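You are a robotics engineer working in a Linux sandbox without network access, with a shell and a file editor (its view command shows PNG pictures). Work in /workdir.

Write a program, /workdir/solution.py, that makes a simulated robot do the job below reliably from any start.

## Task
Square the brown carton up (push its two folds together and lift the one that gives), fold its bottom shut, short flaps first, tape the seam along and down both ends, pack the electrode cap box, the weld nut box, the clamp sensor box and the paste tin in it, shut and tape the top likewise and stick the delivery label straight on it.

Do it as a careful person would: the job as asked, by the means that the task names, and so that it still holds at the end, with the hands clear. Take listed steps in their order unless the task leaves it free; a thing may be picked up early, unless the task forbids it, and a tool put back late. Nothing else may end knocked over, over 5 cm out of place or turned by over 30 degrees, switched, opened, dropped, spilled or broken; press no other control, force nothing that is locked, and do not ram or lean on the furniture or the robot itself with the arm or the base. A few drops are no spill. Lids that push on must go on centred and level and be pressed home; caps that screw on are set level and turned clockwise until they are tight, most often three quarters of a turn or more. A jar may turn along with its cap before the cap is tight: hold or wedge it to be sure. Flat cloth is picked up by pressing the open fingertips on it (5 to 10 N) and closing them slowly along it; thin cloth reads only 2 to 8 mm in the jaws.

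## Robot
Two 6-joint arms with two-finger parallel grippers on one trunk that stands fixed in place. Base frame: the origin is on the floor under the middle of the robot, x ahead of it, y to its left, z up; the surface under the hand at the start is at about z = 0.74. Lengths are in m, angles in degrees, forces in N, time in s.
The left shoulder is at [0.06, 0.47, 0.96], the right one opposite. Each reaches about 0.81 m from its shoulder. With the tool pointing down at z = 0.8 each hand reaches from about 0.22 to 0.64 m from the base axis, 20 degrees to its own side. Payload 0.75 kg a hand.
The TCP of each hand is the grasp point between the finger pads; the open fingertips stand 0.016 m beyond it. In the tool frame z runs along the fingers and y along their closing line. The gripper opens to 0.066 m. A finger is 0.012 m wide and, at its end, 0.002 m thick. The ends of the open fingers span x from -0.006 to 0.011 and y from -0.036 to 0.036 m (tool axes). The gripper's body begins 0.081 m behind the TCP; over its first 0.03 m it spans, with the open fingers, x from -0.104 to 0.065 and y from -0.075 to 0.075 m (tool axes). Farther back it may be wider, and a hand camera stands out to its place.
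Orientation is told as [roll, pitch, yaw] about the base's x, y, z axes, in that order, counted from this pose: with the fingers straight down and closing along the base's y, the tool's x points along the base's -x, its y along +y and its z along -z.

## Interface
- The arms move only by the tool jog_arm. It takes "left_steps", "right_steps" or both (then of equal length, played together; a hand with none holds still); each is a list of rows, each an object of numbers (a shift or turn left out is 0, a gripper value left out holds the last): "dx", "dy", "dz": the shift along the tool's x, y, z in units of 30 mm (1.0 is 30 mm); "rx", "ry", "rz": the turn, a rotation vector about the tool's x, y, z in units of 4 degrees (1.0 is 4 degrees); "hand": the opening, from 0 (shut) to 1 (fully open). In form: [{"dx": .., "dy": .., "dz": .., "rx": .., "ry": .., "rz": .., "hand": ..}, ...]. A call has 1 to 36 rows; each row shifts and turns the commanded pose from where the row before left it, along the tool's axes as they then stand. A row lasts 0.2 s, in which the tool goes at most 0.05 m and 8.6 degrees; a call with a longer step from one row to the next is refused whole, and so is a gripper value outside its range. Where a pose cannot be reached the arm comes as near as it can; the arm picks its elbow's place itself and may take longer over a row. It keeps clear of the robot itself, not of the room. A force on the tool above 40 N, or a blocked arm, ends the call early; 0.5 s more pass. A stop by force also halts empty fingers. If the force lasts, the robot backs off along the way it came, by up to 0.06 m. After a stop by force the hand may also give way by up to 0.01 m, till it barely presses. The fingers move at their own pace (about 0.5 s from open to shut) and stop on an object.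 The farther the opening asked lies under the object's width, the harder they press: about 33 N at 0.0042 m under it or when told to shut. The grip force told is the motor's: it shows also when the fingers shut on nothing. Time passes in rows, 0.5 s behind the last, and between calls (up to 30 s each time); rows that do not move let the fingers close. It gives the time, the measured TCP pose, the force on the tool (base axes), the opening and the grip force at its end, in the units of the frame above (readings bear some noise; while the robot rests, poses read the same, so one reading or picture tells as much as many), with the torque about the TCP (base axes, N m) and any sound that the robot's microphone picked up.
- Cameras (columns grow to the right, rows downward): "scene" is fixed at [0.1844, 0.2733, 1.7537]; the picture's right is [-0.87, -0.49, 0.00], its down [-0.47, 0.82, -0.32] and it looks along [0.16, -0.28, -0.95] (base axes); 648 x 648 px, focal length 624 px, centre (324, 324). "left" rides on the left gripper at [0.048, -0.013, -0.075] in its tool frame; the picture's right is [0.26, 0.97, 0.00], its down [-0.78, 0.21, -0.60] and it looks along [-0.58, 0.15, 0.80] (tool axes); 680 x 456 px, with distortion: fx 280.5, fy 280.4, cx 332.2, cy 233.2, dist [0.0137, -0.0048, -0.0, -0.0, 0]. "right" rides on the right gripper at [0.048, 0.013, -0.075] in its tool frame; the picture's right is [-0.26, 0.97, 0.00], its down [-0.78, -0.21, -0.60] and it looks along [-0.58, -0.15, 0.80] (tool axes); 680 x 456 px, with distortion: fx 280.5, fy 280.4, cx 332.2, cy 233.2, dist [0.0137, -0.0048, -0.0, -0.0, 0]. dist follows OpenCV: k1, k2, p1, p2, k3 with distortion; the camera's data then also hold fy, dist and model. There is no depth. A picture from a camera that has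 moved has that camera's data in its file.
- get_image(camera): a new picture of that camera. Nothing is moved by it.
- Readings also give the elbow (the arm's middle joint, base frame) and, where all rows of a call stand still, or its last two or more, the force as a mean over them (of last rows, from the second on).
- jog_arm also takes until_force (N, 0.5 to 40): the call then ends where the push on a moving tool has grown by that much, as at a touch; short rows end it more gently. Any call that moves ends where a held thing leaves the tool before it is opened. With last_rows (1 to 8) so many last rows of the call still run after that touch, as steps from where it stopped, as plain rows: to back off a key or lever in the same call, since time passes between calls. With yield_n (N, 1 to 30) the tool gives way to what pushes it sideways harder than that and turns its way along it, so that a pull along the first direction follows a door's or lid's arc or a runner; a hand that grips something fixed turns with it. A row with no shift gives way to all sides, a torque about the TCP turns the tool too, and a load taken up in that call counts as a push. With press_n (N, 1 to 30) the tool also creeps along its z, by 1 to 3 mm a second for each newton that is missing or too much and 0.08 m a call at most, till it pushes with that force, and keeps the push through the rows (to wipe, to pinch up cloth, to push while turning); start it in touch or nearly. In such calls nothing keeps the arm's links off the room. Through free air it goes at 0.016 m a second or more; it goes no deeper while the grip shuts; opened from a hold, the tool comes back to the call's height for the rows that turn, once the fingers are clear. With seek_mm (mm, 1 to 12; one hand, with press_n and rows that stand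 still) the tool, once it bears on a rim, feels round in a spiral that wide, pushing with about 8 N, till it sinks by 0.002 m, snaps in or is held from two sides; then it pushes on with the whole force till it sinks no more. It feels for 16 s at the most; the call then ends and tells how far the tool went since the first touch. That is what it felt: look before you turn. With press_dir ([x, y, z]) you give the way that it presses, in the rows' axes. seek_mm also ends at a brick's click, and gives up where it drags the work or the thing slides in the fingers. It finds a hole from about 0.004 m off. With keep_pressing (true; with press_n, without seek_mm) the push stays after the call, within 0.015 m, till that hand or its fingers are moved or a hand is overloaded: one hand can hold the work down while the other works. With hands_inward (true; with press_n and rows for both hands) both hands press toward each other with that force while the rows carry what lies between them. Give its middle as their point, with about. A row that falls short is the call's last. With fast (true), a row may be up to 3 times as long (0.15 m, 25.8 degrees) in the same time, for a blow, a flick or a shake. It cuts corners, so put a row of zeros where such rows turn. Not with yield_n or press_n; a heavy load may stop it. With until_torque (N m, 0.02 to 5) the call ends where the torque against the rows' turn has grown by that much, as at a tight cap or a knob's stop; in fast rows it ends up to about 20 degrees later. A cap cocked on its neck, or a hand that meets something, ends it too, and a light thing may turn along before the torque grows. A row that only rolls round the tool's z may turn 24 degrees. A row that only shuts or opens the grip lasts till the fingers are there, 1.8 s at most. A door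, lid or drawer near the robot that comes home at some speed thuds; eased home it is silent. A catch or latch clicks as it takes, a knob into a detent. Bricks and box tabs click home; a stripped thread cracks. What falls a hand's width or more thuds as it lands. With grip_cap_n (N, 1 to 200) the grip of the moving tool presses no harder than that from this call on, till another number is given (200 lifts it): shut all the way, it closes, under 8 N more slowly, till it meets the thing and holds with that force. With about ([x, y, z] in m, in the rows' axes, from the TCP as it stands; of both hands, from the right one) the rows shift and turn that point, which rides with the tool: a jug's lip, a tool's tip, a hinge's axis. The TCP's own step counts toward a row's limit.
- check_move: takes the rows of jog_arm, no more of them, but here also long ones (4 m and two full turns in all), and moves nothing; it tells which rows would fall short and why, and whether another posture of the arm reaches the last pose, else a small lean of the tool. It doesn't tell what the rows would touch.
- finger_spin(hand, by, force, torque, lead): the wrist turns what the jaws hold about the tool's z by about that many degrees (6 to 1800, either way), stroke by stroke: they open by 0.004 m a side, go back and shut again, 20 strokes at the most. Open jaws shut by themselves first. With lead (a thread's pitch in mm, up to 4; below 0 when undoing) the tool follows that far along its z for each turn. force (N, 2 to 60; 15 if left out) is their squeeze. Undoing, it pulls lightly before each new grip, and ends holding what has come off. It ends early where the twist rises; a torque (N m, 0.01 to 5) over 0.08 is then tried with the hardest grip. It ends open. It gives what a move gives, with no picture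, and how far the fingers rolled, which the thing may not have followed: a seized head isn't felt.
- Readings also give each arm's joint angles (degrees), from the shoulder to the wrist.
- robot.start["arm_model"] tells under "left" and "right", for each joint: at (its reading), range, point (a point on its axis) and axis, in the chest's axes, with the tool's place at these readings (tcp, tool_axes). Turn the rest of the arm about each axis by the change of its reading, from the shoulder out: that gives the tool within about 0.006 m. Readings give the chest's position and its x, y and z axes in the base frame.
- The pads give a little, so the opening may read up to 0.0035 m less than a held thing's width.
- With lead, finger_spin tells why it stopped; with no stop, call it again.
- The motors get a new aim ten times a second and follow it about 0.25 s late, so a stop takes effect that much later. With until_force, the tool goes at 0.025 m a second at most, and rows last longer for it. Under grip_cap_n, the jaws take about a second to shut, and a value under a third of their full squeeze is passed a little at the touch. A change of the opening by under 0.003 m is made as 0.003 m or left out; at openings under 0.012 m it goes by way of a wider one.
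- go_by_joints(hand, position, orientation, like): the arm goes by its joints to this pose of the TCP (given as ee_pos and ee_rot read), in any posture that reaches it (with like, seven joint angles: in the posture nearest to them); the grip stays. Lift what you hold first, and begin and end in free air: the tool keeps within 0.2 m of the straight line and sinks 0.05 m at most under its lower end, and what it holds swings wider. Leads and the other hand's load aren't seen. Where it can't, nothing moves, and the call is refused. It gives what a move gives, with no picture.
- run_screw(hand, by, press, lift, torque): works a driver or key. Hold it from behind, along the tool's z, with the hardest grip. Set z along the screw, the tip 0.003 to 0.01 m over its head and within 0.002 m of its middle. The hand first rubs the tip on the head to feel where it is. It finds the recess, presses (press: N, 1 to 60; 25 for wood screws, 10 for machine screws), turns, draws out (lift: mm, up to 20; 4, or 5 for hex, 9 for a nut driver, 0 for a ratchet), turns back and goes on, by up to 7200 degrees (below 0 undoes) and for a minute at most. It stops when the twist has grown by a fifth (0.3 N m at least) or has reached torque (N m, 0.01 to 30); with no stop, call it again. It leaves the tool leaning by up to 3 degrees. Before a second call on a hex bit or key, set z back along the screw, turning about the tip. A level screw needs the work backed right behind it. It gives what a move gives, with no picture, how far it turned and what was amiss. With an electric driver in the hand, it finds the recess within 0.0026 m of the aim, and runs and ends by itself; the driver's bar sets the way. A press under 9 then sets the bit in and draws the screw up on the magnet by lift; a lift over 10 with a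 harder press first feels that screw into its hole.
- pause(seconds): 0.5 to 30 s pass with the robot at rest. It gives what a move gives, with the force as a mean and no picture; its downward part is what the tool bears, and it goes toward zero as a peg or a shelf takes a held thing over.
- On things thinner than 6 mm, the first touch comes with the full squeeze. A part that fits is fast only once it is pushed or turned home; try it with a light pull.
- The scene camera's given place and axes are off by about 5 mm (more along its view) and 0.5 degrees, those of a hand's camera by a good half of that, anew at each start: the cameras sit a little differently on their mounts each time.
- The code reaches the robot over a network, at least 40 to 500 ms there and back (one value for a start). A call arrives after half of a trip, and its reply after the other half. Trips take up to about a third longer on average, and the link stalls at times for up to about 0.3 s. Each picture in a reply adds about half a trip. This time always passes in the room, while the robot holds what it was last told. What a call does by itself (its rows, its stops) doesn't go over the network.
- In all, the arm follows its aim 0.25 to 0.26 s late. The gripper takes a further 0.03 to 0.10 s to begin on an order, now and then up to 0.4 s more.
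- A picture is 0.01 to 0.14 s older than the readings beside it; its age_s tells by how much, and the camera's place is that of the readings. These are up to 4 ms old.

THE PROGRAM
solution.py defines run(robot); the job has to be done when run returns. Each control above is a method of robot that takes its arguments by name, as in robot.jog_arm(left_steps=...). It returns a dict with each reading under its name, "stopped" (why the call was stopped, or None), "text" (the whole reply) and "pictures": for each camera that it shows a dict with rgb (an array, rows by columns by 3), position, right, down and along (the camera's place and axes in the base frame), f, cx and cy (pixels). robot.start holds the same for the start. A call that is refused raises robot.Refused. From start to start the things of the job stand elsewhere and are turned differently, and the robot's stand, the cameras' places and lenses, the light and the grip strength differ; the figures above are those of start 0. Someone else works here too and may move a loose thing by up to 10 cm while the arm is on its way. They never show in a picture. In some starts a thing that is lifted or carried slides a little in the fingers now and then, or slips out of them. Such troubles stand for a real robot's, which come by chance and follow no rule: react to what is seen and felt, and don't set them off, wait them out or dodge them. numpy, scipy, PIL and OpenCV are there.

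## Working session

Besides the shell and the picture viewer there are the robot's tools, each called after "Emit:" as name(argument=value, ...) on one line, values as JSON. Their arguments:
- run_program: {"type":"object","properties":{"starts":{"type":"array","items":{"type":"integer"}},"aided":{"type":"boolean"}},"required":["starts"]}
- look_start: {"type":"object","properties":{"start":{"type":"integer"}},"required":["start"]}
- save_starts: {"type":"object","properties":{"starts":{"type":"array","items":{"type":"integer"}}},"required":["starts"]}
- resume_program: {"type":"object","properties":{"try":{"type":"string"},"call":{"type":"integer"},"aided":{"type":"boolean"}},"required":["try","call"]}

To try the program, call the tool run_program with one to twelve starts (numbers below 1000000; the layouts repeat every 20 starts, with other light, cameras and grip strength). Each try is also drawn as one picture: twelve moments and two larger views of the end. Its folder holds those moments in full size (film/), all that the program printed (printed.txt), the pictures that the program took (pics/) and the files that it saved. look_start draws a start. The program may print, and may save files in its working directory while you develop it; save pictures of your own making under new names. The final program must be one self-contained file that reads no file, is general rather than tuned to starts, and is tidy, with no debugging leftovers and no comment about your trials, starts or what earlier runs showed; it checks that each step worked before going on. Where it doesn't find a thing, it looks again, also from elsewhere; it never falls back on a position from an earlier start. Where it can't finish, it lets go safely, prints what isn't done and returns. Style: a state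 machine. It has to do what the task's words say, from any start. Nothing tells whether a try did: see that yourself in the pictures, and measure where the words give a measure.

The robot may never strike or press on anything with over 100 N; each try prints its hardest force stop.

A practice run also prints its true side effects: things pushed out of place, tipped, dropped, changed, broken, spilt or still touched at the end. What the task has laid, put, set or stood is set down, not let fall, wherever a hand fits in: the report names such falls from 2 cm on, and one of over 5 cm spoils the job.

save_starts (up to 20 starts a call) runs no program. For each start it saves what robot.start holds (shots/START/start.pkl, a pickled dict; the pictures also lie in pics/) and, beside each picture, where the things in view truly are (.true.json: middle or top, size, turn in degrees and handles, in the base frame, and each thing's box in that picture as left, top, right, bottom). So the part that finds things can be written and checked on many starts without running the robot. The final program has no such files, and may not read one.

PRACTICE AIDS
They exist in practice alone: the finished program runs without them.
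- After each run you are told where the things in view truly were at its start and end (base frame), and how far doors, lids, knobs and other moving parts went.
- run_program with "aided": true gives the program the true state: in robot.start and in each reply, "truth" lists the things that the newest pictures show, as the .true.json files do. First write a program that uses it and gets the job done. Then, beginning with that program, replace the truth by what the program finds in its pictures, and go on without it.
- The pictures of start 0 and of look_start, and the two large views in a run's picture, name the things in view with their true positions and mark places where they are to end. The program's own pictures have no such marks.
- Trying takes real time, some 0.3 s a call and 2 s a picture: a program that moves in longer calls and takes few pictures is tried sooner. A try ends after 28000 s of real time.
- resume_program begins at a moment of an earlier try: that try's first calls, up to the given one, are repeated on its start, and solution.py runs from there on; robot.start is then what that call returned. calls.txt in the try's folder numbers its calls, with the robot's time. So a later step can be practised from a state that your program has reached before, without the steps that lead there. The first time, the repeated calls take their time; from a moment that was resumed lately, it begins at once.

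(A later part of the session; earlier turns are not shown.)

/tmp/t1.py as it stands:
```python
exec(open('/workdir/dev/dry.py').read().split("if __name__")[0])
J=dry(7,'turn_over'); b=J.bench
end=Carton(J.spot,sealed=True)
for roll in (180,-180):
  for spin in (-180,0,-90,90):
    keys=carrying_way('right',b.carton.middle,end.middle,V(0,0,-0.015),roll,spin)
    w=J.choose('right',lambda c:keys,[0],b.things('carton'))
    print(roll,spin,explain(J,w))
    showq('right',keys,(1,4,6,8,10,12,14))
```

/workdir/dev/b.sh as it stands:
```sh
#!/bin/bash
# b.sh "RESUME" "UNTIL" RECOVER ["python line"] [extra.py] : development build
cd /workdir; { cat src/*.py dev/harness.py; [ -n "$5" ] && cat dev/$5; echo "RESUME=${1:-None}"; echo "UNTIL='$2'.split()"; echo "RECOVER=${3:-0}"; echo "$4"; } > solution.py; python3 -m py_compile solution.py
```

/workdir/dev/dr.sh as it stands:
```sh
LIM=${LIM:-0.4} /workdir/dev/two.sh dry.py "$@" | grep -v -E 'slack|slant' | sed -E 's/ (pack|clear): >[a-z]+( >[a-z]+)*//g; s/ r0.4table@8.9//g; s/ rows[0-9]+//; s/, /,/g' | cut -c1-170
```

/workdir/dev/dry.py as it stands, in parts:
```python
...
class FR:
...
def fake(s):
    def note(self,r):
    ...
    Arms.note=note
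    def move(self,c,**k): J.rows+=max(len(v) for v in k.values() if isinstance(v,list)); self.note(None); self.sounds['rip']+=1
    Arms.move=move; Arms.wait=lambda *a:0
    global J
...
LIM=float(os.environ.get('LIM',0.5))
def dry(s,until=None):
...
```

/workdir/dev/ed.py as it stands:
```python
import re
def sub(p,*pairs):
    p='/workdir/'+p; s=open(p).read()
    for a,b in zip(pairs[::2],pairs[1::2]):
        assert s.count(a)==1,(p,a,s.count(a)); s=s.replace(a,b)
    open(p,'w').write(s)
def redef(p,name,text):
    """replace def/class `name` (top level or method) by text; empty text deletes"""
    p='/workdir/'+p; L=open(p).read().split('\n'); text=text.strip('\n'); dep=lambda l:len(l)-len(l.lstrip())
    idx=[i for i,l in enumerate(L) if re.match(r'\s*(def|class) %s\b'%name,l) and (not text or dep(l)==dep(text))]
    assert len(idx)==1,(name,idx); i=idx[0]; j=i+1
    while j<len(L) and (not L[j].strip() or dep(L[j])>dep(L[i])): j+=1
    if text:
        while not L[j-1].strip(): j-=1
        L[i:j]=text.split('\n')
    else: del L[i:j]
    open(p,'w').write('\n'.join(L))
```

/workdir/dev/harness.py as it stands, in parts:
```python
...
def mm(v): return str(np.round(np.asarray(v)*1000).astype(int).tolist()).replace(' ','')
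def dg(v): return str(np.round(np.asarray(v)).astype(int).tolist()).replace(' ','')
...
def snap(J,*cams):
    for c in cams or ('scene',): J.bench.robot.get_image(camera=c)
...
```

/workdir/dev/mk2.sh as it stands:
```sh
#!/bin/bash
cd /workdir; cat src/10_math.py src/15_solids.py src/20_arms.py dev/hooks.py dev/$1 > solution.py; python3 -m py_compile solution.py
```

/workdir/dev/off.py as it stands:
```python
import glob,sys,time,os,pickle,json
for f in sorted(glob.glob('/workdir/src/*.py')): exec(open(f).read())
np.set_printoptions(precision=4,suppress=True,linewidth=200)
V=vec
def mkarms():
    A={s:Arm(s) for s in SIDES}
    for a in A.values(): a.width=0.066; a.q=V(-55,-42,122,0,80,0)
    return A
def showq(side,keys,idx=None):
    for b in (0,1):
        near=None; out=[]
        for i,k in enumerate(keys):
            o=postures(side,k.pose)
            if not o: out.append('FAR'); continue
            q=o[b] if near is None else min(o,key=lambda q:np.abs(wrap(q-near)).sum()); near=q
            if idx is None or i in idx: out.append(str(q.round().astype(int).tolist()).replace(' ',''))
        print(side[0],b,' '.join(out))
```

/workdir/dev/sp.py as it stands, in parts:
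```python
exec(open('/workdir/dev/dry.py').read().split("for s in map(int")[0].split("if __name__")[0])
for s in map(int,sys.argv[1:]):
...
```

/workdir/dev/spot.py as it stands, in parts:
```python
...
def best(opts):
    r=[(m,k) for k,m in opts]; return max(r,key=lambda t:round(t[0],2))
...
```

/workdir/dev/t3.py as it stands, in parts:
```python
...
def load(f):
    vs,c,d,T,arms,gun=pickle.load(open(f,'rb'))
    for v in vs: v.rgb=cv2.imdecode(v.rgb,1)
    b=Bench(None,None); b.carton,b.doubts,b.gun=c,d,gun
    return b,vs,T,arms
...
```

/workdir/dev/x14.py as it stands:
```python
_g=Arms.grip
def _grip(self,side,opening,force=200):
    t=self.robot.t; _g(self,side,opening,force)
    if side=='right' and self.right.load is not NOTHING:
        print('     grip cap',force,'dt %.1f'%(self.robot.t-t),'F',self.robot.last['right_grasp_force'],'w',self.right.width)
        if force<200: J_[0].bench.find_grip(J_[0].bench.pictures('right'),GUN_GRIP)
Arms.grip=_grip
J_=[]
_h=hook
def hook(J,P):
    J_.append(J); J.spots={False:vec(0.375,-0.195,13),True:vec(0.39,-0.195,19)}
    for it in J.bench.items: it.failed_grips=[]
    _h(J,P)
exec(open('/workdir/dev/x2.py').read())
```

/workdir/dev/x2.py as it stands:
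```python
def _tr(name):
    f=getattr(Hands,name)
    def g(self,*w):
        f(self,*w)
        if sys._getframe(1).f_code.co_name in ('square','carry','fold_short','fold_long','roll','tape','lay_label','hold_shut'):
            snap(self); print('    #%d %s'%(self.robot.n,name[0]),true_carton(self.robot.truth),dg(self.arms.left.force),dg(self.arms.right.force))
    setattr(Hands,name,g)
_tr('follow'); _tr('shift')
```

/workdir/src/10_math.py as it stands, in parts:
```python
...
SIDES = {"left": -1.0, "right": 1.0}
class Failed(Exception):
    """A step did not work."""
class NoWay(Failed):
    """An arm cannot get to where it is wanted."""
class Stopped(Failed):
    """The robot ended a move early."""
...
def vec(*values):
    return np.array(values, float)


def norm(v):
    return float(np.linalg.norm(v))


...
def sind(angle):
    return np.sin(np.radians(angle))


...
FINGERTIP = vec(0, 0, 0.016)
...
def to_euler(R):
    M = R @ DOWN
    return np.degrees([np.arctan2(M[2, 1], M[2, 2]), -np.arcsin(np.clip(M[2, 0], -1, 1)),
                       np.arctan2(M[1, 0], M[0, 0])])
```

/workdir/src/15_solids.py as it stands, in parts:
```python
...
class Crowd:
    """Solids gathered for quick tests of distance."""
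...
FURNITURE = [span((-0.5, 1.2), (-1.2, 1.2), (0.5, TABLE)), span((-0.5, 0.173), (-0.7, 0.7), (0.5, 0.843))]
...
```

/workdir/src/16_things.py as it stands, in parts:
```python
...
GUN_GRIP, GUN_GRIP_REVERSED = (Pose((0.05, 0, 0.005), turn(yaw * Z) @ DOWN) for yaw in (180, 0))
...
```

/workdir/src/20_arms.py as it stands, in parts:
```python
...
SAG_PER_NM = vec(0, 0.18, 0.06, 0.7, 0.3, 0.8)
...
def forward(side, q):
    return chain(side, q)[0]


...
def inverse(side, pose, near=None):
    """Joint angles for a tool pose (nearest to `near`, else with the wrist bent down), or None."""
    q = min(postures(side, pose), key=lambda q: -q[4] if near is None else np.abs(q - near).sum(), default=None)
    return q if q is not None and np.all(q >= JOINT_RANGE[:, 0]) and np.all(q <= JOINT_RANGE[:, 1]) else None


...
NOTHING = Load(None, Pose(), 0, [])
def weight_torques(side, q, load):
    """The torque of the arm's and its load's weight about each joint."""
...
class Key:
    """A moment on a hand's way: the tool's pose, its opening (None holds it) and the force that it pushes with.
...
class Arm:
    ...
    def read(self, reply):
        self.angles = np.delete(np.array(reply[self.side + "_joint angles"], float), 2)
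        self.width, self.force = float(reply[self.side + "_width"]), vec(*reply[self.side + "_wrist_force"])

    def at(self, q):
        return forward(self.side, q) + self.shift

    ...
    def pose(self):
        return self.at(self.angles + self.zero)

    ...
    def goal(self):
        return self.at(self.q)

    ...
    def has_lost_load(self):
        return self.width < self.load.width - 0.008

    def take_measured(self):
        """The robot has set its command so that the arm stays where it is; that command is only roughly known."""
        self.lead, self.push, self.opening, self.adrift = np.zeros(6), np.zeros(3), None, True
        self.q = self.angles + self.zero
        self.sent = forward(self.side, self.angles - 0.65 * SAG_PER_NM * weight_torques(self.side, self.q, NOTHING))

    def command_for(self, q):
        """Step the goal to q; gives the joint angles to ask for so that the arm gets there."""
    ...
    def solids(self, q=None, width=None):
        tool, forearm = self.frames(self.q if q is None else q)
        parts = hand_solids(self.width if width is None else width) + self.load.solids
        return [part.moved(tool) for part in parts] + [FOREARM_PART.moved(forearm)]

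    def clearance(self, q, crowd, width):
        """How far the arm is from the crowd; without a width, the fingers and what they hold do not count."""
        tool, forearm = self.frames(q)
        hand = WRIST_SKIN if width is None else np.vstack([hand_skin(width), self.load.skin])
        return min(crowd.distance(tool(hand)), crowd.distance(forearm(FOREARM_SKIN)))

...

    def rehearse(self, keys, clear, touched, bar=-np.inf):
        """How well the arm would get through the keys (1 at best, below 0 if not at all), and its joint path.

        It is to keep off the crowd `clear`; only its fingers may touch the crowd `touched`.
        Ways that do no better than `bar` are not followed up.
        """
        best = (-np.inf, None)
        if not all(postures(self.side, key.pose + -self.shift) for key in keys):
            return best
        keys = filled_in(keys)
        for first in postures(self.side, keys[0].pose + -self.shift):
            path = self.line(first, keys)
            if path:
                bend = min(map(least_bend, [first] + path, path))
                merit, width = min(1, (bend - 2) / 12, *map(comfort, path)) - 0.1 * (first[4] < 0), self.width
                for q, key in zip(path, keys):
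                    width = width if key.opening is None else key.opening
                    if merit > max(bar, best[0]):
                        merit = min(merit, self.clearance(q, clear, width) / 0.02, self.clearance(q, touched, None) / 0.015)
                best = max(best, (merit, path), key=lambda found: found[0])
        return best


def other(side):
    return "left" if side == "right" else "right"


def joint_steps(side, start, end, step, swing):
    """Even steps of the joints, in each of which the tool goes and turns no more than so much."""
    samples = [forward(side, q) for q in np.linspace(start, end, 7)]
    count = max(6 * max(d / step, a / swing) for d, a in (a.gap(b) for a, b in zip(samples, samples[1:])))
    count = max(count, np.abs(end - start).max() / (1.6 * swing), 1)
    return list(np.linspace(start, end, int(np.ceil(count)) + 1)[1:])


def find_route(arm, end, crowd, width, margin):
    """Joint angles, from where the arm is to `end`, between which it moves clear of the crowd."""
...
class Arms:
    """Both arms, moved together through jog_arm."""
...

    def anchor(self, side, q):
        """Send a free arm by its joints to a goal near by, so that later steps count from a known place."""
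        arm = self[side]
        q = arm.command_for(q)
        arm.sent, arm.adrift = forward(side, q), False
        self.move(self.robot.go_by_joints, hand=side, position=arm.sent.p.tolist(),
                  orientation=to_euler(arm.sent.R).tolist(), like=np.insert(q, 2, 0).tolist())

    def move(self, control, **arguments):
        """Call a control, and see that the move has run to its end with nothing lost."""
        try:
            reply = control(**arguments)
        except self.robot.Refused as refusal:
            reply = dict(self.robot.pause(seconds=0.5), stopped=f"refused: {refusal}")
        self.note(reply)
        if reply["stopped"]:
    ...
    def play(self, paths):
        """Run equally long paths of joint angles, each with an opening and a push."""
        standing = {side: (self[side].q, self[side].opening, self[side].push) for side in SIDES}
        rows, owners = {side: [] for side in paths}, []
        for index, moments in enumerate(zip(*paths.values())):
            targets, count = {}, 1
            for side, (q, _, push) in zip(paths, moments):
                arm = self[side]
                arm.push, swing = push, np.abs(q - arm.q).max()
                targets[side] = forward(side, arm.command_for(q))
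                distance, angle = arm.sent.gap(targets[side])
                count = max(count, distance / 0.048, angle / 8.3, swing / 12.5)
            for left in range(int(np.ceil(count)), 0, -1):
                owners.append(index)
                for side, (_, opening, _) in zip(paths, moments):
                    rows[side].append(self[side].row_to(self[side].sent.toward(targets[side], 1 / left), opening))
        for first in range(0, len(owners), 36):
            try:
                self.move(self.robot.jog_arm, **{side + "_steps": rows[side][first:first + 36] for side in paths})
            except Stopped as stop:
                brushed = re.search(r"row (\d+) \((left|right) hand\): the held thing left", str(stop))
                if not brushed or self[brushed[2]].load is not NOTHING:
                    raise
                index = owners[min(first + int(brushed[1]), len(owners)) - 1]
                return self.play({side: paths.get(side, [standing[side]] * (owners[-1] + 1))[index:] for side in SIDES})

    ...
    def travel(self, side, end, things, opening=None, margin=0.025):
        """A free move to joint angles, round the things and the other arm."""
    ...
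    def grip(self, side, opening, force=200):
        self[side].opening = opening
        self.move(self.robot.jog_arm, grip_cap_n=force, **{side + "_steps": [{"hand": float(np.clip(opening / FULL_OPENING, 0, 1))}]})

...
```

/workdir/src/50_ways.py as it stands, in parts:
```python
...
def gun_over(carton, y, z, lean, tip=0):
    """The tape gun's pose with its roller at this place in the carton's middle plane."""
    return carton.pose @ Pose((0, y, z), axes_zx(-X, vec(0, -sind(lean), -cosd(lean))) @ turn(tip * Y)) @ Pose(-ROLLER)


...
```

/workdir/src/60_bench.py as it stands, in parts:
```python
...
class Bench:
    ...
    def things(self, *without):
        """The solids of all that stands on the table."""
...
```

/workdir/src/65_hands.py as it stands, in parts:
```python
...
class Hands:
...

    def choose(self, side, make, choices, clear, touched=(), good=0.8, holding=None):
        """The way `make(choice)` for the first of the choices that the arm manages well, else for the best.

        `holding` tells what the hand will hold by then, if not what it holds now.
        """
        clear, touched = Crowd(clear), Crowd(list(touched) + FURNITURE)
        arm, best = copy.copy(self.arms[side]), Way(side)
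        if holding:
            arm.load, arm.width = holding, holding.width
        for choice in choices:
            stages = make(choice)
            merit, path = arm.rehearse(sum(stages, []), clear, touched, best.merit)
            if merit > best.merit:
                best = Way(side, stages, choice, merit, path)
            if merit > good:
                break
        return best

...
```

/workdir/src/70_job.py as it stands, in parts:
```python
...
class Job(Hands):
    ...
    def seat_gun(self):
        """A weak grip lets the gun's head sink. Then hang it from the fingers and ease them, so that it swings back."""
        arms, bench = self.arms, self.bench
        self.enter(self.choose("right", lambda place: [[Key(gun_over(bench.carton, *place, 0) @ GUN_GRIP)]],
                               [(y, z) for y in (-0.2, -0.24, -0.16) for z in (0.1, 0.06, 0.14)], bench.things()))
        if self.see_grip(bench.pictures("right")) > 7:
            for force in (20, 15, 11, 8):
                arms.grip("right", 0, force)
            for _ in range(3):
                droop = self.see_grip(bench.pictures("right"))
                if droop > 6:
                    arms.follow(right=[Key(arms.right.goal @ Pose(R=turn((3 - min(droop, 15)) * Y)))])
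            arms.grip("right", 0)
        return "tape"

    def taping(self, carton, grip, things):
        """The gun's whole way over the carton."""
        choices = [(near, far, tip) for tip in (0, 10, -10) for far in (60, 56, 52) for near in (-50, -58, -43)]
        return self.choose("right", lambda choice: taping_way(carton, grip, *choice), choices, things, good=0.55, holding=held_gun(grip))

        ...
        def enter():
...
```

Emit:
resume_program(try="102_start13", call=210, aided=true)

```text
start 13: the program ran to its end; ended at 495 s after 41 calls; force stops 0; side effects: spares back bottom is still touched; spares front bottom is still touched; spares gun is still touched; picture: runs/103_start13/film.png
truly, at the start (base frame, m): electrode cap box middle [0.307, 0.05, 0.754], turned 8.0 degrees; brown carton inside top [0.27, -0.136, 0.828], turned -74.0 degrees; weld nut box middle [0.282, 0.168, 0.759], turned 39.0 degrees; clamp sensor box middle [0.429, 0.094, 0.757], turned -162.0 degrees; paste tin middle [0.392, 0.299, 0.758], turned 145.0 degrees; delivery label middle [0.56, 0.185, 0.815], turned -104.0 degrees; brown carton left wall middle [0.303, -0.09, 0.749], turned to 2.0 degrees (shut 90.0, open 0.0); brown carton left top flap middle [0.39, -0.065, 0.749], turned to 0.0 degrees (shut 90.0, open 0.0); brown carton front top flap middle [0.403, -0.098, 0.742], turned to 0.0 degrees (shut 90.0, open 0.0); brown carton left bottom flap middle [0.217, -0.115, 0.749], turned to 0.0 degrees (shut 90.0, open 0.0); brown carton front bottom flap middle [0.223, -0.149, 0.742], turned to 0.0 degrees (shut 90.0, open 0.0); brown carton back wall middle [0.36, -0.287, 0.752], turned to 178.0 degrees (shut 90.0, open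 0.0); brown carton back top flap middle [0.45, -0.261, 0.752], turned to 0.0 degrees (shut 90.0, open 0.0); brown carton back bottom flap middle [0.27, -0.313, 0.752], turned to 0.0 degrees (shut 90.0, open 0.0); label feeder middle [0.585, 0.179, 0.777], turned -104.0 degrees
truly, at the end (base frame, m): brown carton middle [0.278, -0.222, 0.876], turned -76.0 degrees; electrode cap box middle [0.282, 0.242, 0.754], turned 0.0 degrees; brown carton inside top [0.362, -0.201, 0.921], turned -76.0 degrees; weld nut box middle [0.359, 0.162, 0.759], turned 0.0 degrees; clamp sensor box middle [0.429, 0.094, 0.757], turned -162.0 degrees; paste tin middle [0.392, 0.299, 0.758], turned 145.0 degrees; delivery label middle [0.56, 0.185, 0.815], turned -104.0 degrees; brown carton left bottom flap middle [0.342, -0.128, 0.923], turned to 90.0 degrees (shut 90.0, open 0.0); brown carton left wall middle [0.333, -0.086, 0.876], turned to 88.0 degrees (shut 90.0, open 0.0); red tape gun middle [0.392, -0.502, 0.943], turned 161.0 degrees; brown carton front bottom flap middle [0.319, -0.212, 0.927], turned to 90.3 degrees (shut 90.0, open 0.0); brown carton back bottom flap middle [0.405, -0.196, 0.927], turned to 90.3 degrees (shut 90.0, open 0.0); brown carton back wall middle [0.447, -0.186, 0.876], turned to 92.0 degrees (shut 90.0, open 0.0); brown carton left top flap middle [0.333, -0.086, 0.786], turned to 0.0 degrees (shut 90.0, open 0.0); brown carton right bottom flap middle [0.383, -0.28, 0.923], turned to 90.0 degrees (shut 90.0, open 0.0); brown carton right wall middle [0.392, -0.322, 0.876], turned to 88.0 degrees (shut 90.0, open 0.0)
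truly, parts that move: brown carton left wall turns from 90 (shut) to 0 (open) degrees: 2 at the start, 2 to 133.4 on the way, 88 at the end; brown carton left top flap turns from 90 (shut) to 0 (open) degrees: 0 at the start, 0 to 0 on the way, 0 at the end; brown carton front top flap turns from 90 (shut) to 0 (open) degrees: 0 at the start, -2.7 to 5 on the way, -2.7 at the end; brown carton left bottom flap turns from 90 (shut) to 0 (open) degrees: 0 at the start, 0 to 94.9 on the way, 90 at the end; brown carton front bottom flap turns from 90 (shut) to 0 (open) degrees: 0 at the start, -0.9 to 90.3 on the way, 90.3 at the end; brown carton back wall turns from 90 (shut) to 0 (open) degrees: 178 at the start, 46.6 to 178 on the way, 92 at the end; brown carton back top flap turns from 90 (shut) to 0 (open) degrees: 0 at the start, -4.4 to 2.4 on the way, 2.4 at the end; brown carton back bottom flap turns from 90 (shut) to 0 (open) degrees: 0 at the start, -1.4 to 90.3 on the way, 90.3 at the end
```

```bash
cd /workdir; cut -c1-170 runs/103_start13/log.txt
```

```text
#210 t0 cpu0 pic0 == fetch_gun
   #214 t445 gun ok (341,-661,-0.9) [[0.333, -0.663, 0.769]]
   #214 enter r 1.0 (P[50,0,5][0,0,180],0)
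   #217 t450 gun ok (340,-661,-0.9) [[0.333, -0.663, 0.769]]
     grip cap 200 dt 1.1 F 27.1 w 0.0217
#220 t459 cpu0 pic4 == seat_gun
   #220 enter r 1.0 (-0.2,0.1)
   #225 t476 grip ok [-11,1,5] [-0.3 54.  -0.7]
     grip cap 20 dt 2.2 F 16.4 w 0.0219
   #228 t478 grip ok [-8,1,0] [-2.2 15.3 -2.1]
     grip cap 15 dt 1.6 F 16.3 w 0.0219
   #231 t479 grip ok [-8,1,0] [-2.2 15.2 -2.1]
     grip cap 11 dt 1.7 F 11.0 w 0.0219
   #234 t481 grip ok [-8,0,0] [-2.1 15.3 -2.1]
     grip cap 8 dt 1.7 F 8.1 w 0.0219
   #237 t483 grip ok [-9,0,-1] [-2.2 14.4 -2.3]
   #239 t483 grip ok [-9,0,0] [-2.3 14.4 -2.3]
   #242 t486 grip ok [-5,2,0] [-2.3  3.3 -2. ]
   #244 t486 grip ok [-6,2,0] [-2.4  3.2 -2.2]
     grip cap 200 dt 2.4 F 26.5 w 0.0217
#245 t488 cpu2 pic20 == tape
   #245 enter r 0.9 (-50,60,0)
   FAILED #248 refused: it found no way there; nothing moved ['tape', 'enter', 'enter', 'enter', 'with_room', 'move', 'travel', 'anchor', 'move']
(363,-204,14.0) z876 sp88.0 b[90,90,90,90] t[-3,0,2,0]
end #251 t494 cpu2
```

```bash
cd /workdir; tail -12 runs/103_start13/calls.txt; cat > /tmp/a.py <<'E'
exec(open('/workdir/dev/t1.py').read().split("if __name__")[0])
J,n,st=pickle.load(open('/workdir/runs/103_start13/state_245.pkl','rb'))
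a=J.arms.right; print(a.q.round(),(a.angles+a.zero).round(1),a.adrift, (a.pose.p-a.goal.p)*1000)
w=J.taping(J.bench.carton,a.load.grip,J.bench.things('carton')); print(w.path[0].round(), w.merit)
crowd = Crowd(J.bench.things() + FURNITURE + J.arms.left.solids())
print([q.round() for q in find_route(a,w.path[0],crowd,a.width,0.025)])
E
python /tmp/a.py; grep -h -i "refus\|no way" runs/10[23]_start*/printed.txt runs/099_start*/log.txt | head
```

```text
239 484.5 s get_image
240 486.1 s jog_arm
241 486.3 s get_image
242 486.6 s get_image
243 487.1 s get_image
244 487.3 s get_image
245 488.5 s jog_arm
246 492.8 s jog_arm
247 494.1 s pause
248 494.3 s get_image
249 494.6 s get_image
250 494.8 s get_image
[  -1.  -32.  146.  155.   39. -157.] [  -1.1  -31.8  146.3  155.1   38.2 -156.4] False [ 0.285  -0.2311 -3.5072]
[-31.   5. 148. -52. -72.  69.] 0.9
[array([  -1.,  -32.,  146.,  155.,   39., -157.]), array([-15., -15., 147.,  48., -24., -38.]), array([-31.,   5., 148., -52., -72.,  69.])]
```

```bash
cd /workdir; cat > dev/x15.py <<'E'
exec(open('/workdir/dev/x14.py').read())
_an=Arms.anchor
def _anchor(self,side,q):
    arm=self[side]; print('   anchor',side,dg(arm.q),dg(arm.angles),'->',dg(q),mm(arm.pose.p),mm(arm.at(q).p))
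    def go(q,tag,like=True):
        c=q-arm.zero-SAG_PER_NM*weight_torques(side,q,arm.load); p=forward(side,c)
        try:
            k=dict(like=np.insert(c,2,0).tolist()) if like else {}
            r=self.robot.go_by_joints(hand=side,position=p.p.tolist(),orientation=to_euler(p.R).tolist(),**k); self.note(r); print('     ',tag,'ok',dg(arm.angles),r['time']); return True
        except self.robot.Refused as e: print('     ',tag,'refused',e); return False
    if not go(q,'asked'):
        snap(J_[0],'scene','left')
        q0=arm.q.copy()
        go(q0+vec(0,0,0,0,2,0),'near')
        for tag,t in (('only q5',q0*vec(1,1,1,1,-1,1)),('q5 -15',q+vec(0,0,0,0,-7,0)),('q5 -25',q+vec(0,0,0,0,-17,0)),('end',vec(-31,5,148,-52,-72,69))):
            if go(t,tag): go(q0,'back')
        raise SystemExit
    _an(self,side,q)
Arms.anchor=_anchor
E
dev/b.sh "('102_start13',210)" "turn_over" 0 "" x15.py
```

```text
(no output)
```

Emit:
resume_program(try="102_start13", call=210, aided=true)

```text
start 13: the program ran to its end; ended at 498 s after 45 calls; force stops 0; side effects: spares back bottom is still touched; spares front bottom is still touched; spares gun is still touched; picture: runs/104_start13/film.png
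truly, at the start (base frame, m): electrode cap box middle [0.307, 0.05, 0.754], turned 8.0 degrees; brown carton inside top [0.27, -0.136, 0.828], turned -74.0 degrees; weld nut box middle [0.282, 0.168, 0.759], turned 39.0 degrees; clamp sensor box middle [0.429, 0.094, 0.757], turned -162.0 degrees; paste tin middle [0.392, 0.299, 0.758], turned 145.0 degrees; delivery label middle [0.56, 0.185, 0.815], turned -104.0 degrees; brown carton left wall middle [0.303, -0.09, 0.749], turned to 2.0 degrees (shut 90.0, open 0.0); brown carton left top flap middle [0.39, -0.065, 0.749], turned to 0.0 degrees (shut 90.0, open 0.0); brown carton front top flap middle [0.403, -0.098, 0.742], turned to 0.0 degrees (shut 90.0, open 0.0); brown carton left bottom flap middle [0.217, -0.115, 0.749], turned to 0.0 degrees (shut 90.0, open 0.0); brown carton front bottom flap middle [0.223, -0.149, 0.742], turned to 0.0 degrees (shut 90.0, open 0.0); brown carton back wall middle [0.36, -0.287, 0.752], turned to 178.0 degrees (shut 90.0, open 0.0); brown carton back top flap middle [0.45, -0.261, 0.752], turned to 0.0 degrees (shut 90.0, open 0.0); brown carton back bottom flap middle [0.27, -0.313, 0.752], turned to 0.0 degrees (shut 90.0, open 0.0); label feeder middle [0.585, 0.179, 0.777], turned -104.0 degrees
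truly, at the end (base frame, m): brown carton middle [0.278, -0.222, 0.876], turned -76.0 degrees; electrode cap box middle [0.282, 0.242, 0.754], turned 0.0 degrees; brown carton inside top [0.362, -0.201, 0.921], turned -76.0 degrees; weld nut box middle [0.359, 0.162, 0.759], turned 0.0 degrees; clamp sensor box middle [0.429, 0.094, 0.757], turned -162.0 degrees; paste tin middle [0.392, 0.299, 0.758], turned 145.0 degrees; delivery label middle [0.56, 0.185, 0.815], turned -104.0 degrees; brown carton left bottom flap middle [0.342, -0.128, 0.923], turned to 90.0 degrees (shut 90.0, open 0.0); brown carton left wall middle [0.333, -0.086, 0.876], turned to 88.0 degrees (shut 90.0, open 0.0); red tape gun middle [0.394, -0.503, 0.946], turned 160.0 degrees; brown carton front bottom flap middle [0.32, -0.212, 0.927], turned to 90.3 degrees (shut 90.0, open 0.0); brown carton back bottom flap middle [0.406, -0.196, 0.927], turned to 90.3 degrees (shut 90.0, open 0.0); brown carton back wall middle [0.447, -0.186, 0.876], turned to 92.0 degrees (shut 90.0, open 0.0); brown carton left top flap middle [0.333, -0.086, 0.786], turned to 0.0 degrees (shut 90.0, open 0.0); brown carton right bottom flap middle [0.383, -0.28, 0.923], turned to 90.0 degrees (shut 90.0, open 0.0); brown carton front top flap middle [0.276, -0.223, 0.783], turned to -2.7 degrees (shut 90.0, open 0.0)
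truly, parts that move: brown carton left wall turns from 90 (shut) to 0 (open) degrees: 2 at the start, 2 to 88 on the way, 88 at the end; brown carton left top flap turns from 90 (shut) to 0 (open) degrees: 0 at the start, 0 to 0 on the way, 0 at the end; brown carton front top flap turns from 90 (shut) to 0 (open) degrees: 0 at the start, -2.7 to 0 on the way, -2.7 at the end; brown carton left bottom flap turns from 90 (shut) to 0 (open) degrees: 0 at the start, 0 to 90 on the way, 90 at the end; brown carton front bottom flap turns from 90 (shut) to 0 (open) degrees: 0 at the start, 0 to 90.3 on the way, 90.3 at the end; brown carton back wall turns from 90 (shut) to 0 (open) degrees: 178 at the start, 92 to 178 on the way, 92 at the end; brown carton back top flap turns from 90 (shut) to 0 (open) degrees: 0 at the start, 0 to 2.3 on the way, 2.3 at the end; brown carton back bottom flap turns from 90 (shut) to 0 (open) degrees: 0 at the start, 0 to 90.3 on the way, 90.3 at the end
```

```bash
cd /workdir; cut -c1-170 runs/104_start13/log.txt | grep -v "grip "
```

```text
#210 t0 cpu0 pic0 == fetch_gun
   #214 t445 gun ok (341,-661,-0.9) 
   #214 enter r 1.0 (P[50,0,5][0,0,180],0)
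   #217 t450 gun ok (340,-661,-0.8) [[0.333, -0.663, 0.769]]
#220 t459 cpu0 pic4 == seat_gun
   #220 enter r 1.0 (-0.2,0.1)
#245 t489 cpu2 pic20 == tape
   #245 enter r 0.9 (-50,60,0)
   anchor right [-8,-24,146,103,9,-100] [-8,-24,147,100,10,-98] -> [-12,-19,147,70,-10,-63] [414,-491,994] [402,-579,965]
      asked refused it found no way there; nothing moved
      near ok [-8,-24,147,100,11,-97] 495.1
      only q5 ok [-8,-24,147,103,-7,-100] 496.4
      back ok [-8,-24,147,102,9,-99] 497.6
      q5 -15 refused it found no way there; nothing moved
      q5 -25 refused it found no way there; nothing moved
      end refused it found no way there; nothing moved
end #255 t497 cpu2
```

```bash
cd /workdir; grep -n "class NoWay" -B8 -A8 src/*.py | head -40; cat > /tmp/e.py <<'E'
exec(open('/workdir/dev/ed.py').read())
A='src/20_arms.py'
redef(A,'find_route','''def flips(a, b):
    return a[4] * b[4] < 0


def bent(q, like):
    """The joint angles with the wrist clearly bent, to the same side as in `like`."""
    return np.r_[q[:4], np.sign(like[4]) * max(abs(q[4]), 9), q[5]]


def through(stops):
    """The route through these joint angles, on which the wrist passes its straight position with the other joints at rest."""
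    route = stops[:1]
    for a, b in zip(stops, stops[1:]):
        route += [bent(a + (b - a) * a[4] / (a[4] - b[4]), q) for q in (a, b) if flips(a, b)] + [b]
    return route


def find_route(arm, end, crowd, width, margin, barred):
    """Joint angles, from where the arm is to `end`, between which it moves clear of the crowd.

    The wrist flips only with much room round it, and not near the `barred` places.
    """
    side, start = arm.side, arm.q
    ends = [(forward(side, q)(FINGERTIP), arm.clearance(q, crowd, width)) for q in (start, end)]

    def free(a, b):
        steps = joint_steps(side, a, b, 0.015, 5.0)
        if flips(a, b):
            return all(arm.clearance(q, crowd, width) > 0.055 and all(norm(arm.at(q).p - place) > 0.06 for place in barred) for q in (a, b))
        for q in steps[::-4] + steps:
            tip = forward(side, q)(FINGERTIP)
            needed = min(margin, *(gap - 0.003 + 0.1 * norm(tip - at) for at, gap in ends))
            if arm.clearance(q, crowd, width) < needed:
                return False
        return True

    chance = np.random.default_rng(0)

    def aside(q):
        for _ in range(20):
            pose = forward(side, q)
            shift = chance.uniform(0, 0.12) * Z - chance.uniform(0, 0.08) * pose.R[:, 2] + chance.normal(0, 0.03, 3)
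            found = inverse(side, pose + shift, q)
            if found is not None:
                return bent(found, found)
        return bent(q, q) - chance.uniform(3, 15) * np.eye(6)[1]

    def cost(route):
        return sum(norm((b - a) * (1, 1, 1, 0.4, 0.4, 0.25)) + 30 * flips(a, b) for a, b in zip(route, route[1:]))

    for stops in range(4):
        routes = [through([start] + [aside(start + (end - start) * part) for part in parts] + [end])
                  for parts in np.sort(np.clip(chance.uniform(-0.4, 1.4, (max(40 * stops, 1), stops)), 0, 1))]
        for route in sorted(routes, key=cost):
            if all(free(a, b) for a, b in sorted(zip(route, route[1:]), key=lambda leg: not flips(*leg))):
                return route
    raise NoWay(f"the {side} arm finds no free way")
''')
redef(A,'anchor','''    def anchor(self, side, q):
        """Send a free arm by its joints to a goal near by, so that later steps count from a known place; tells whether it went."""
        arm = self[side]
        aimed = copy.copy(arm)
        command = aimed.command_for(q)
        pose = forward(side, command)
        try:
            reply = self.robot.go_by_joints(hand=side, position=pose.p.tolist(), orientation=to_euler(pose.R).tolist(),
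                                            like=np.insert(command, 2, 0).tolist())
        except self.robot.Refused:
            return False
        arm.q, arm.lead, arm.sent, arm.adrift = q, aimed.lead, pose, False
        self.check(reply)
        return True
''')
redef(A,'move','''    def jog(self, **arguments):
        try:
            reply = self.robot.jog_arm(**arguments)
        except self.robot.Refused as refusal:
            reply = dict(self.robot.pause(seconds=0.5), stopped=f"refused: {refusal}")
        self.check(reply)

    def check(self, reply):
        """See that a move has run to its end with nothing lost."""
        self.note(reply)
        if reply["stopped"]:
            self.left.take_measured()
            self.right.take_measured()
            raise Stopped(reply["stopped"])
        for side in SIDES:
            self[side].adrift |= f"{side} hand out of reach" in reply["text"]
            if self[side].has_lost_load():
                raise Failed(f"the {self[side].load.thing} has slipped out of the {side} hand")
''')
redef(A,'travel','''    def travel(self, side, end, things, opening=None, margin=0.025, barred=()):
        """A free move to joint angles, round the things and the other arm."""
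        arm = self[side]
        crowd = Crowd(things + FURNITURE + self[other(side)].solids())
        if arm.clearance(end, crowd, arm.width if opening is None else opening) < 0 or len(barred) > 4:
            raise NoWay(f"there is no room where the {side} hand is to go")
        narrow = arm.width if opening is None else min(arm.width, opening)
        narrowing = opening if narrow == opening else None
        stops = find_route(arm, end, crowd, narrow, margin, barred)
        path = [arm.q] * (1 + int((arm.width - narrow) / 0.04))
        for a, b in zip(stops, stops[1:]):
            if flips(a, b):
                # Rows cannot tell the arm how to pass through a straight wrist; it does that by its joints.
                self.play({side: [(q, narrowing, 0 * Z) for q in path]})
                if not self.anchor(side, b):
                    return self.travel(side, end, things, opening, margin, (*barred, arm.goal.p))
                path = []
            elif arm.load is NOTHING:
                path += joint_steps(side, a, b, 0.04, 7.5)
            else:
                path += [a + (b - a) * sind(angle) ** 2 for angle in np.linspace(0, 90, 3 + len(joint_steps(side, a, b, 0.02, 4)))]
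        self.play({side: [(q, narrowing, 0 * Z) for q in path] + [(end, opening, 0 * Z)] * 2 * (narrowing != opening)})
        astray = norm(arm.pose.p - arm.goal.p) > 0.009 or np.abs(arm.angles + arm.zero - end).max() > 10
        if (arm.adrift or astray) and not self.anchor(side, end) and astray:
            self.left.take_measured()
            self.right.take_measured()
            raise Failed(f"the {side} arm has not got where it was to go")
''')
sub(A,'self.move(self.robot.jog_arm, **{side + "_steps": rows','self.jog(**{side + "_steps": rows','self.move(self.robot.jog_arm, grip_cap_n','self.jog(grip_cap_n')
J='src/70_job.py'
sub(J,'''        self.enter(self.choose("right", lambda place: [[Key(gun_over(bench.carton, *place, 0) @ GUN_GRIP)]],
                               [(y, z) for y in (-0.2, -0.24, -0.16) for z in (0.1, 0.06, 0.14)], bench.things()))
''','''        self.enter(self.choose("right", lambda place: hanging_way(bench.carton, *place),
                               [(y, z) for y in (-0.2, -0.24, -0.16) for z in (0.1, 0.06, 0.14)], bench.things(), bend=-1))
''','for force in (20, 15, 11, 8):','for force in (22, 12, 8):')
sub(J,'lambda place: hanging_way(bench.carton, *place),','lambda place: [[Key(gun_over(bench.carton, *place, 0) @ GUN_GRIP)]],')
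sub('src/65_hands.py','good=0.8, holding=None):','good=0.8, holding=None, bend=1):','''by then, if not what it holds now.
''','''by then, if not what it holds now; `bend` is the side to which the wrist is best bent.
''','touched, best.merit)','touched, bend, best.merit)')
sub(A,'def rehearse(self, keys, clear, touched, bar=-np.inf):','def rehearse(self, keys, clear, touched, bend, bar):',
'''                bend = min(map(least_bend, [first] + path, path))
                merit, width = min(1, (bend - 2) / 12, *map(comfort, path)) - 0.1 * (first[4] < 0), self.width
''','''                straightest = min(map(least_bend, [first] + path, path))
                merit, width = min(1, (straightest - 2) / 12, *map(comfort, path)) - 0.1 * (first[4] * bend < 0), self.width
''')
sub('dev/dry.py','''    def move(self,c,**k): J.rows+=max(len(v) for v in k.values() if isinstance(v,list)); self.note(None); self.sounds['rip']+=1
    Arms.move=move;''','''    def jog(self,**k): J.rows+=max(len(v) for v in k.values() if isinstance(v,list)); self.note(None); self.sounds['rip']+=1
    def anchor(self,side,q): a=self[side]; a.sent=forward(side,a.command_for(q)); a.adrift=False; self.note(None); J.log[-1]+='!'*int(LIM>1); return True
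    Arms.jog=jog; Arms.anchor=anchor;''')
E
python /tmp/e.py; time dev/dr.sh $(seq 0 19)
```

```text
src/10_math.py-14-TABLE = 0.74
src/10_math.py-15-SIDES = {"left": -1.0, "right": 1.0}
src/10_math.py-16-
src/10_math.py-17-
src/10_math.py-18-class Failed(Exception):
src/10_math.py-19-    """A step did not work."""
src/10_math.py-20-
src/10_math.py-21-
src/10_math.py:22:class NoWay(Failed):
src/10_math.py-23-    """An arm cannot get to where it is wanted."""
src/10_math.py-24-
src/10_math.py-25-
src/10_math.py-26-class Stopped(Failed):
src/10_math.py-27-    """The robot ended a move early."""
src/10_math.py-28-
src/10_math.py-29-
src/10_math.py-30-# ---------------------------------------------------------------- geometry
0 [375,-195,13] [390,-195,19] 10s
2 [375,-195,13] [390,-195,19] 10s
4 [375,-195,13] [390,-195,19] 13s square: PARKlw PARKrw PARKlw
6 [375,-195,13] [390,-195,19] 14s
8 [375,-195,13] [390,-165,19] 13s
10 [375,-195,13] [390,-195,19] 20s square: l0.3carton@17/24 fetch_gun: r0.4q[-18,18,107,0,55,163]@0/5 return_gun: r0.4q[-18,12,103,0,65,163]@0/6
12 [375,-195,13] [390,-165,22] 23s [8s]
14 [375,-195,13] [390,-195,19] 16s
16 [375,-195,13] [390,-195,19] 13s
18 [375,-195,13] [390,-195,19] 13s
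1 [375,-195,13] [360,-195,19] 29s [17s] turn_over: l0.4q[62,34,98,104,7,-110]@18/23
3 [375,-195,13] [390,-195,19] 17s square: l0.2carton@17/24 square: l0.2table@3/21
5 [375,-195,13] [390,-195,19] 12s
7 [375,-195,13] [375,-210,19] 39s [27s] turn_over: r0.3q[-8,34,101,66,108,-79]@15/29
9 [375,-195,13] [390,-195,19] 13s
11 [375,-195,13] [360,-195,19] 22s [11s] turn_over: l0.4q[62,34,98,104,7,-110]@18/23
13 [375,-195,13] [390,-195,19] 12s
15 [375,-195,13] [390,-195,19] 12s
17 [375,-195,13] [390,-195,19] 12s
19 [375,-195,13] [390,-195,19] 13s
real	3m7.017s
user	5m32.377s
sys	0m4.195s
```

```bash
cd /workdir; wc -l src/*.py; cat dev/b.sh; ls runs | tail -20
```

```text
   136 src/10_math.py
   151 src/15_solids.py
    72 src/16_things.py
   453 src/20_arms.py
   146 src/30_views.py
   203 src/40_fit.py
   226 src/50_ways.py
   183 src/60_bench.py
   160 src/65_hands.py
   730 src/70_job.py
  2460 total
#!/bin/bash
# b.sh "RESUME" "UNTIL" RECOVER ["python line"] [extra.py] : development build
cd /workdir; { cat src/*.py dev/harness.py; [ -n "$5" ] && cat dev/$5; echo "RESUME=${1:-None}"; echo "UNTIL='$2'.split()"; echo "RECOVER=${3:-0}"; echo "$4"; } > solution.py; python3 -m py_compile solution.py
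099_start5
099_start6
099_start7
099_start8
100_start0
101_start0
102_start0
102_start10
102_start11
102_start12
102_start13
102_start14
102_start15
102_start2
102_start4
102_start6
102_start8
102_start9
103_start13
104_start13
```

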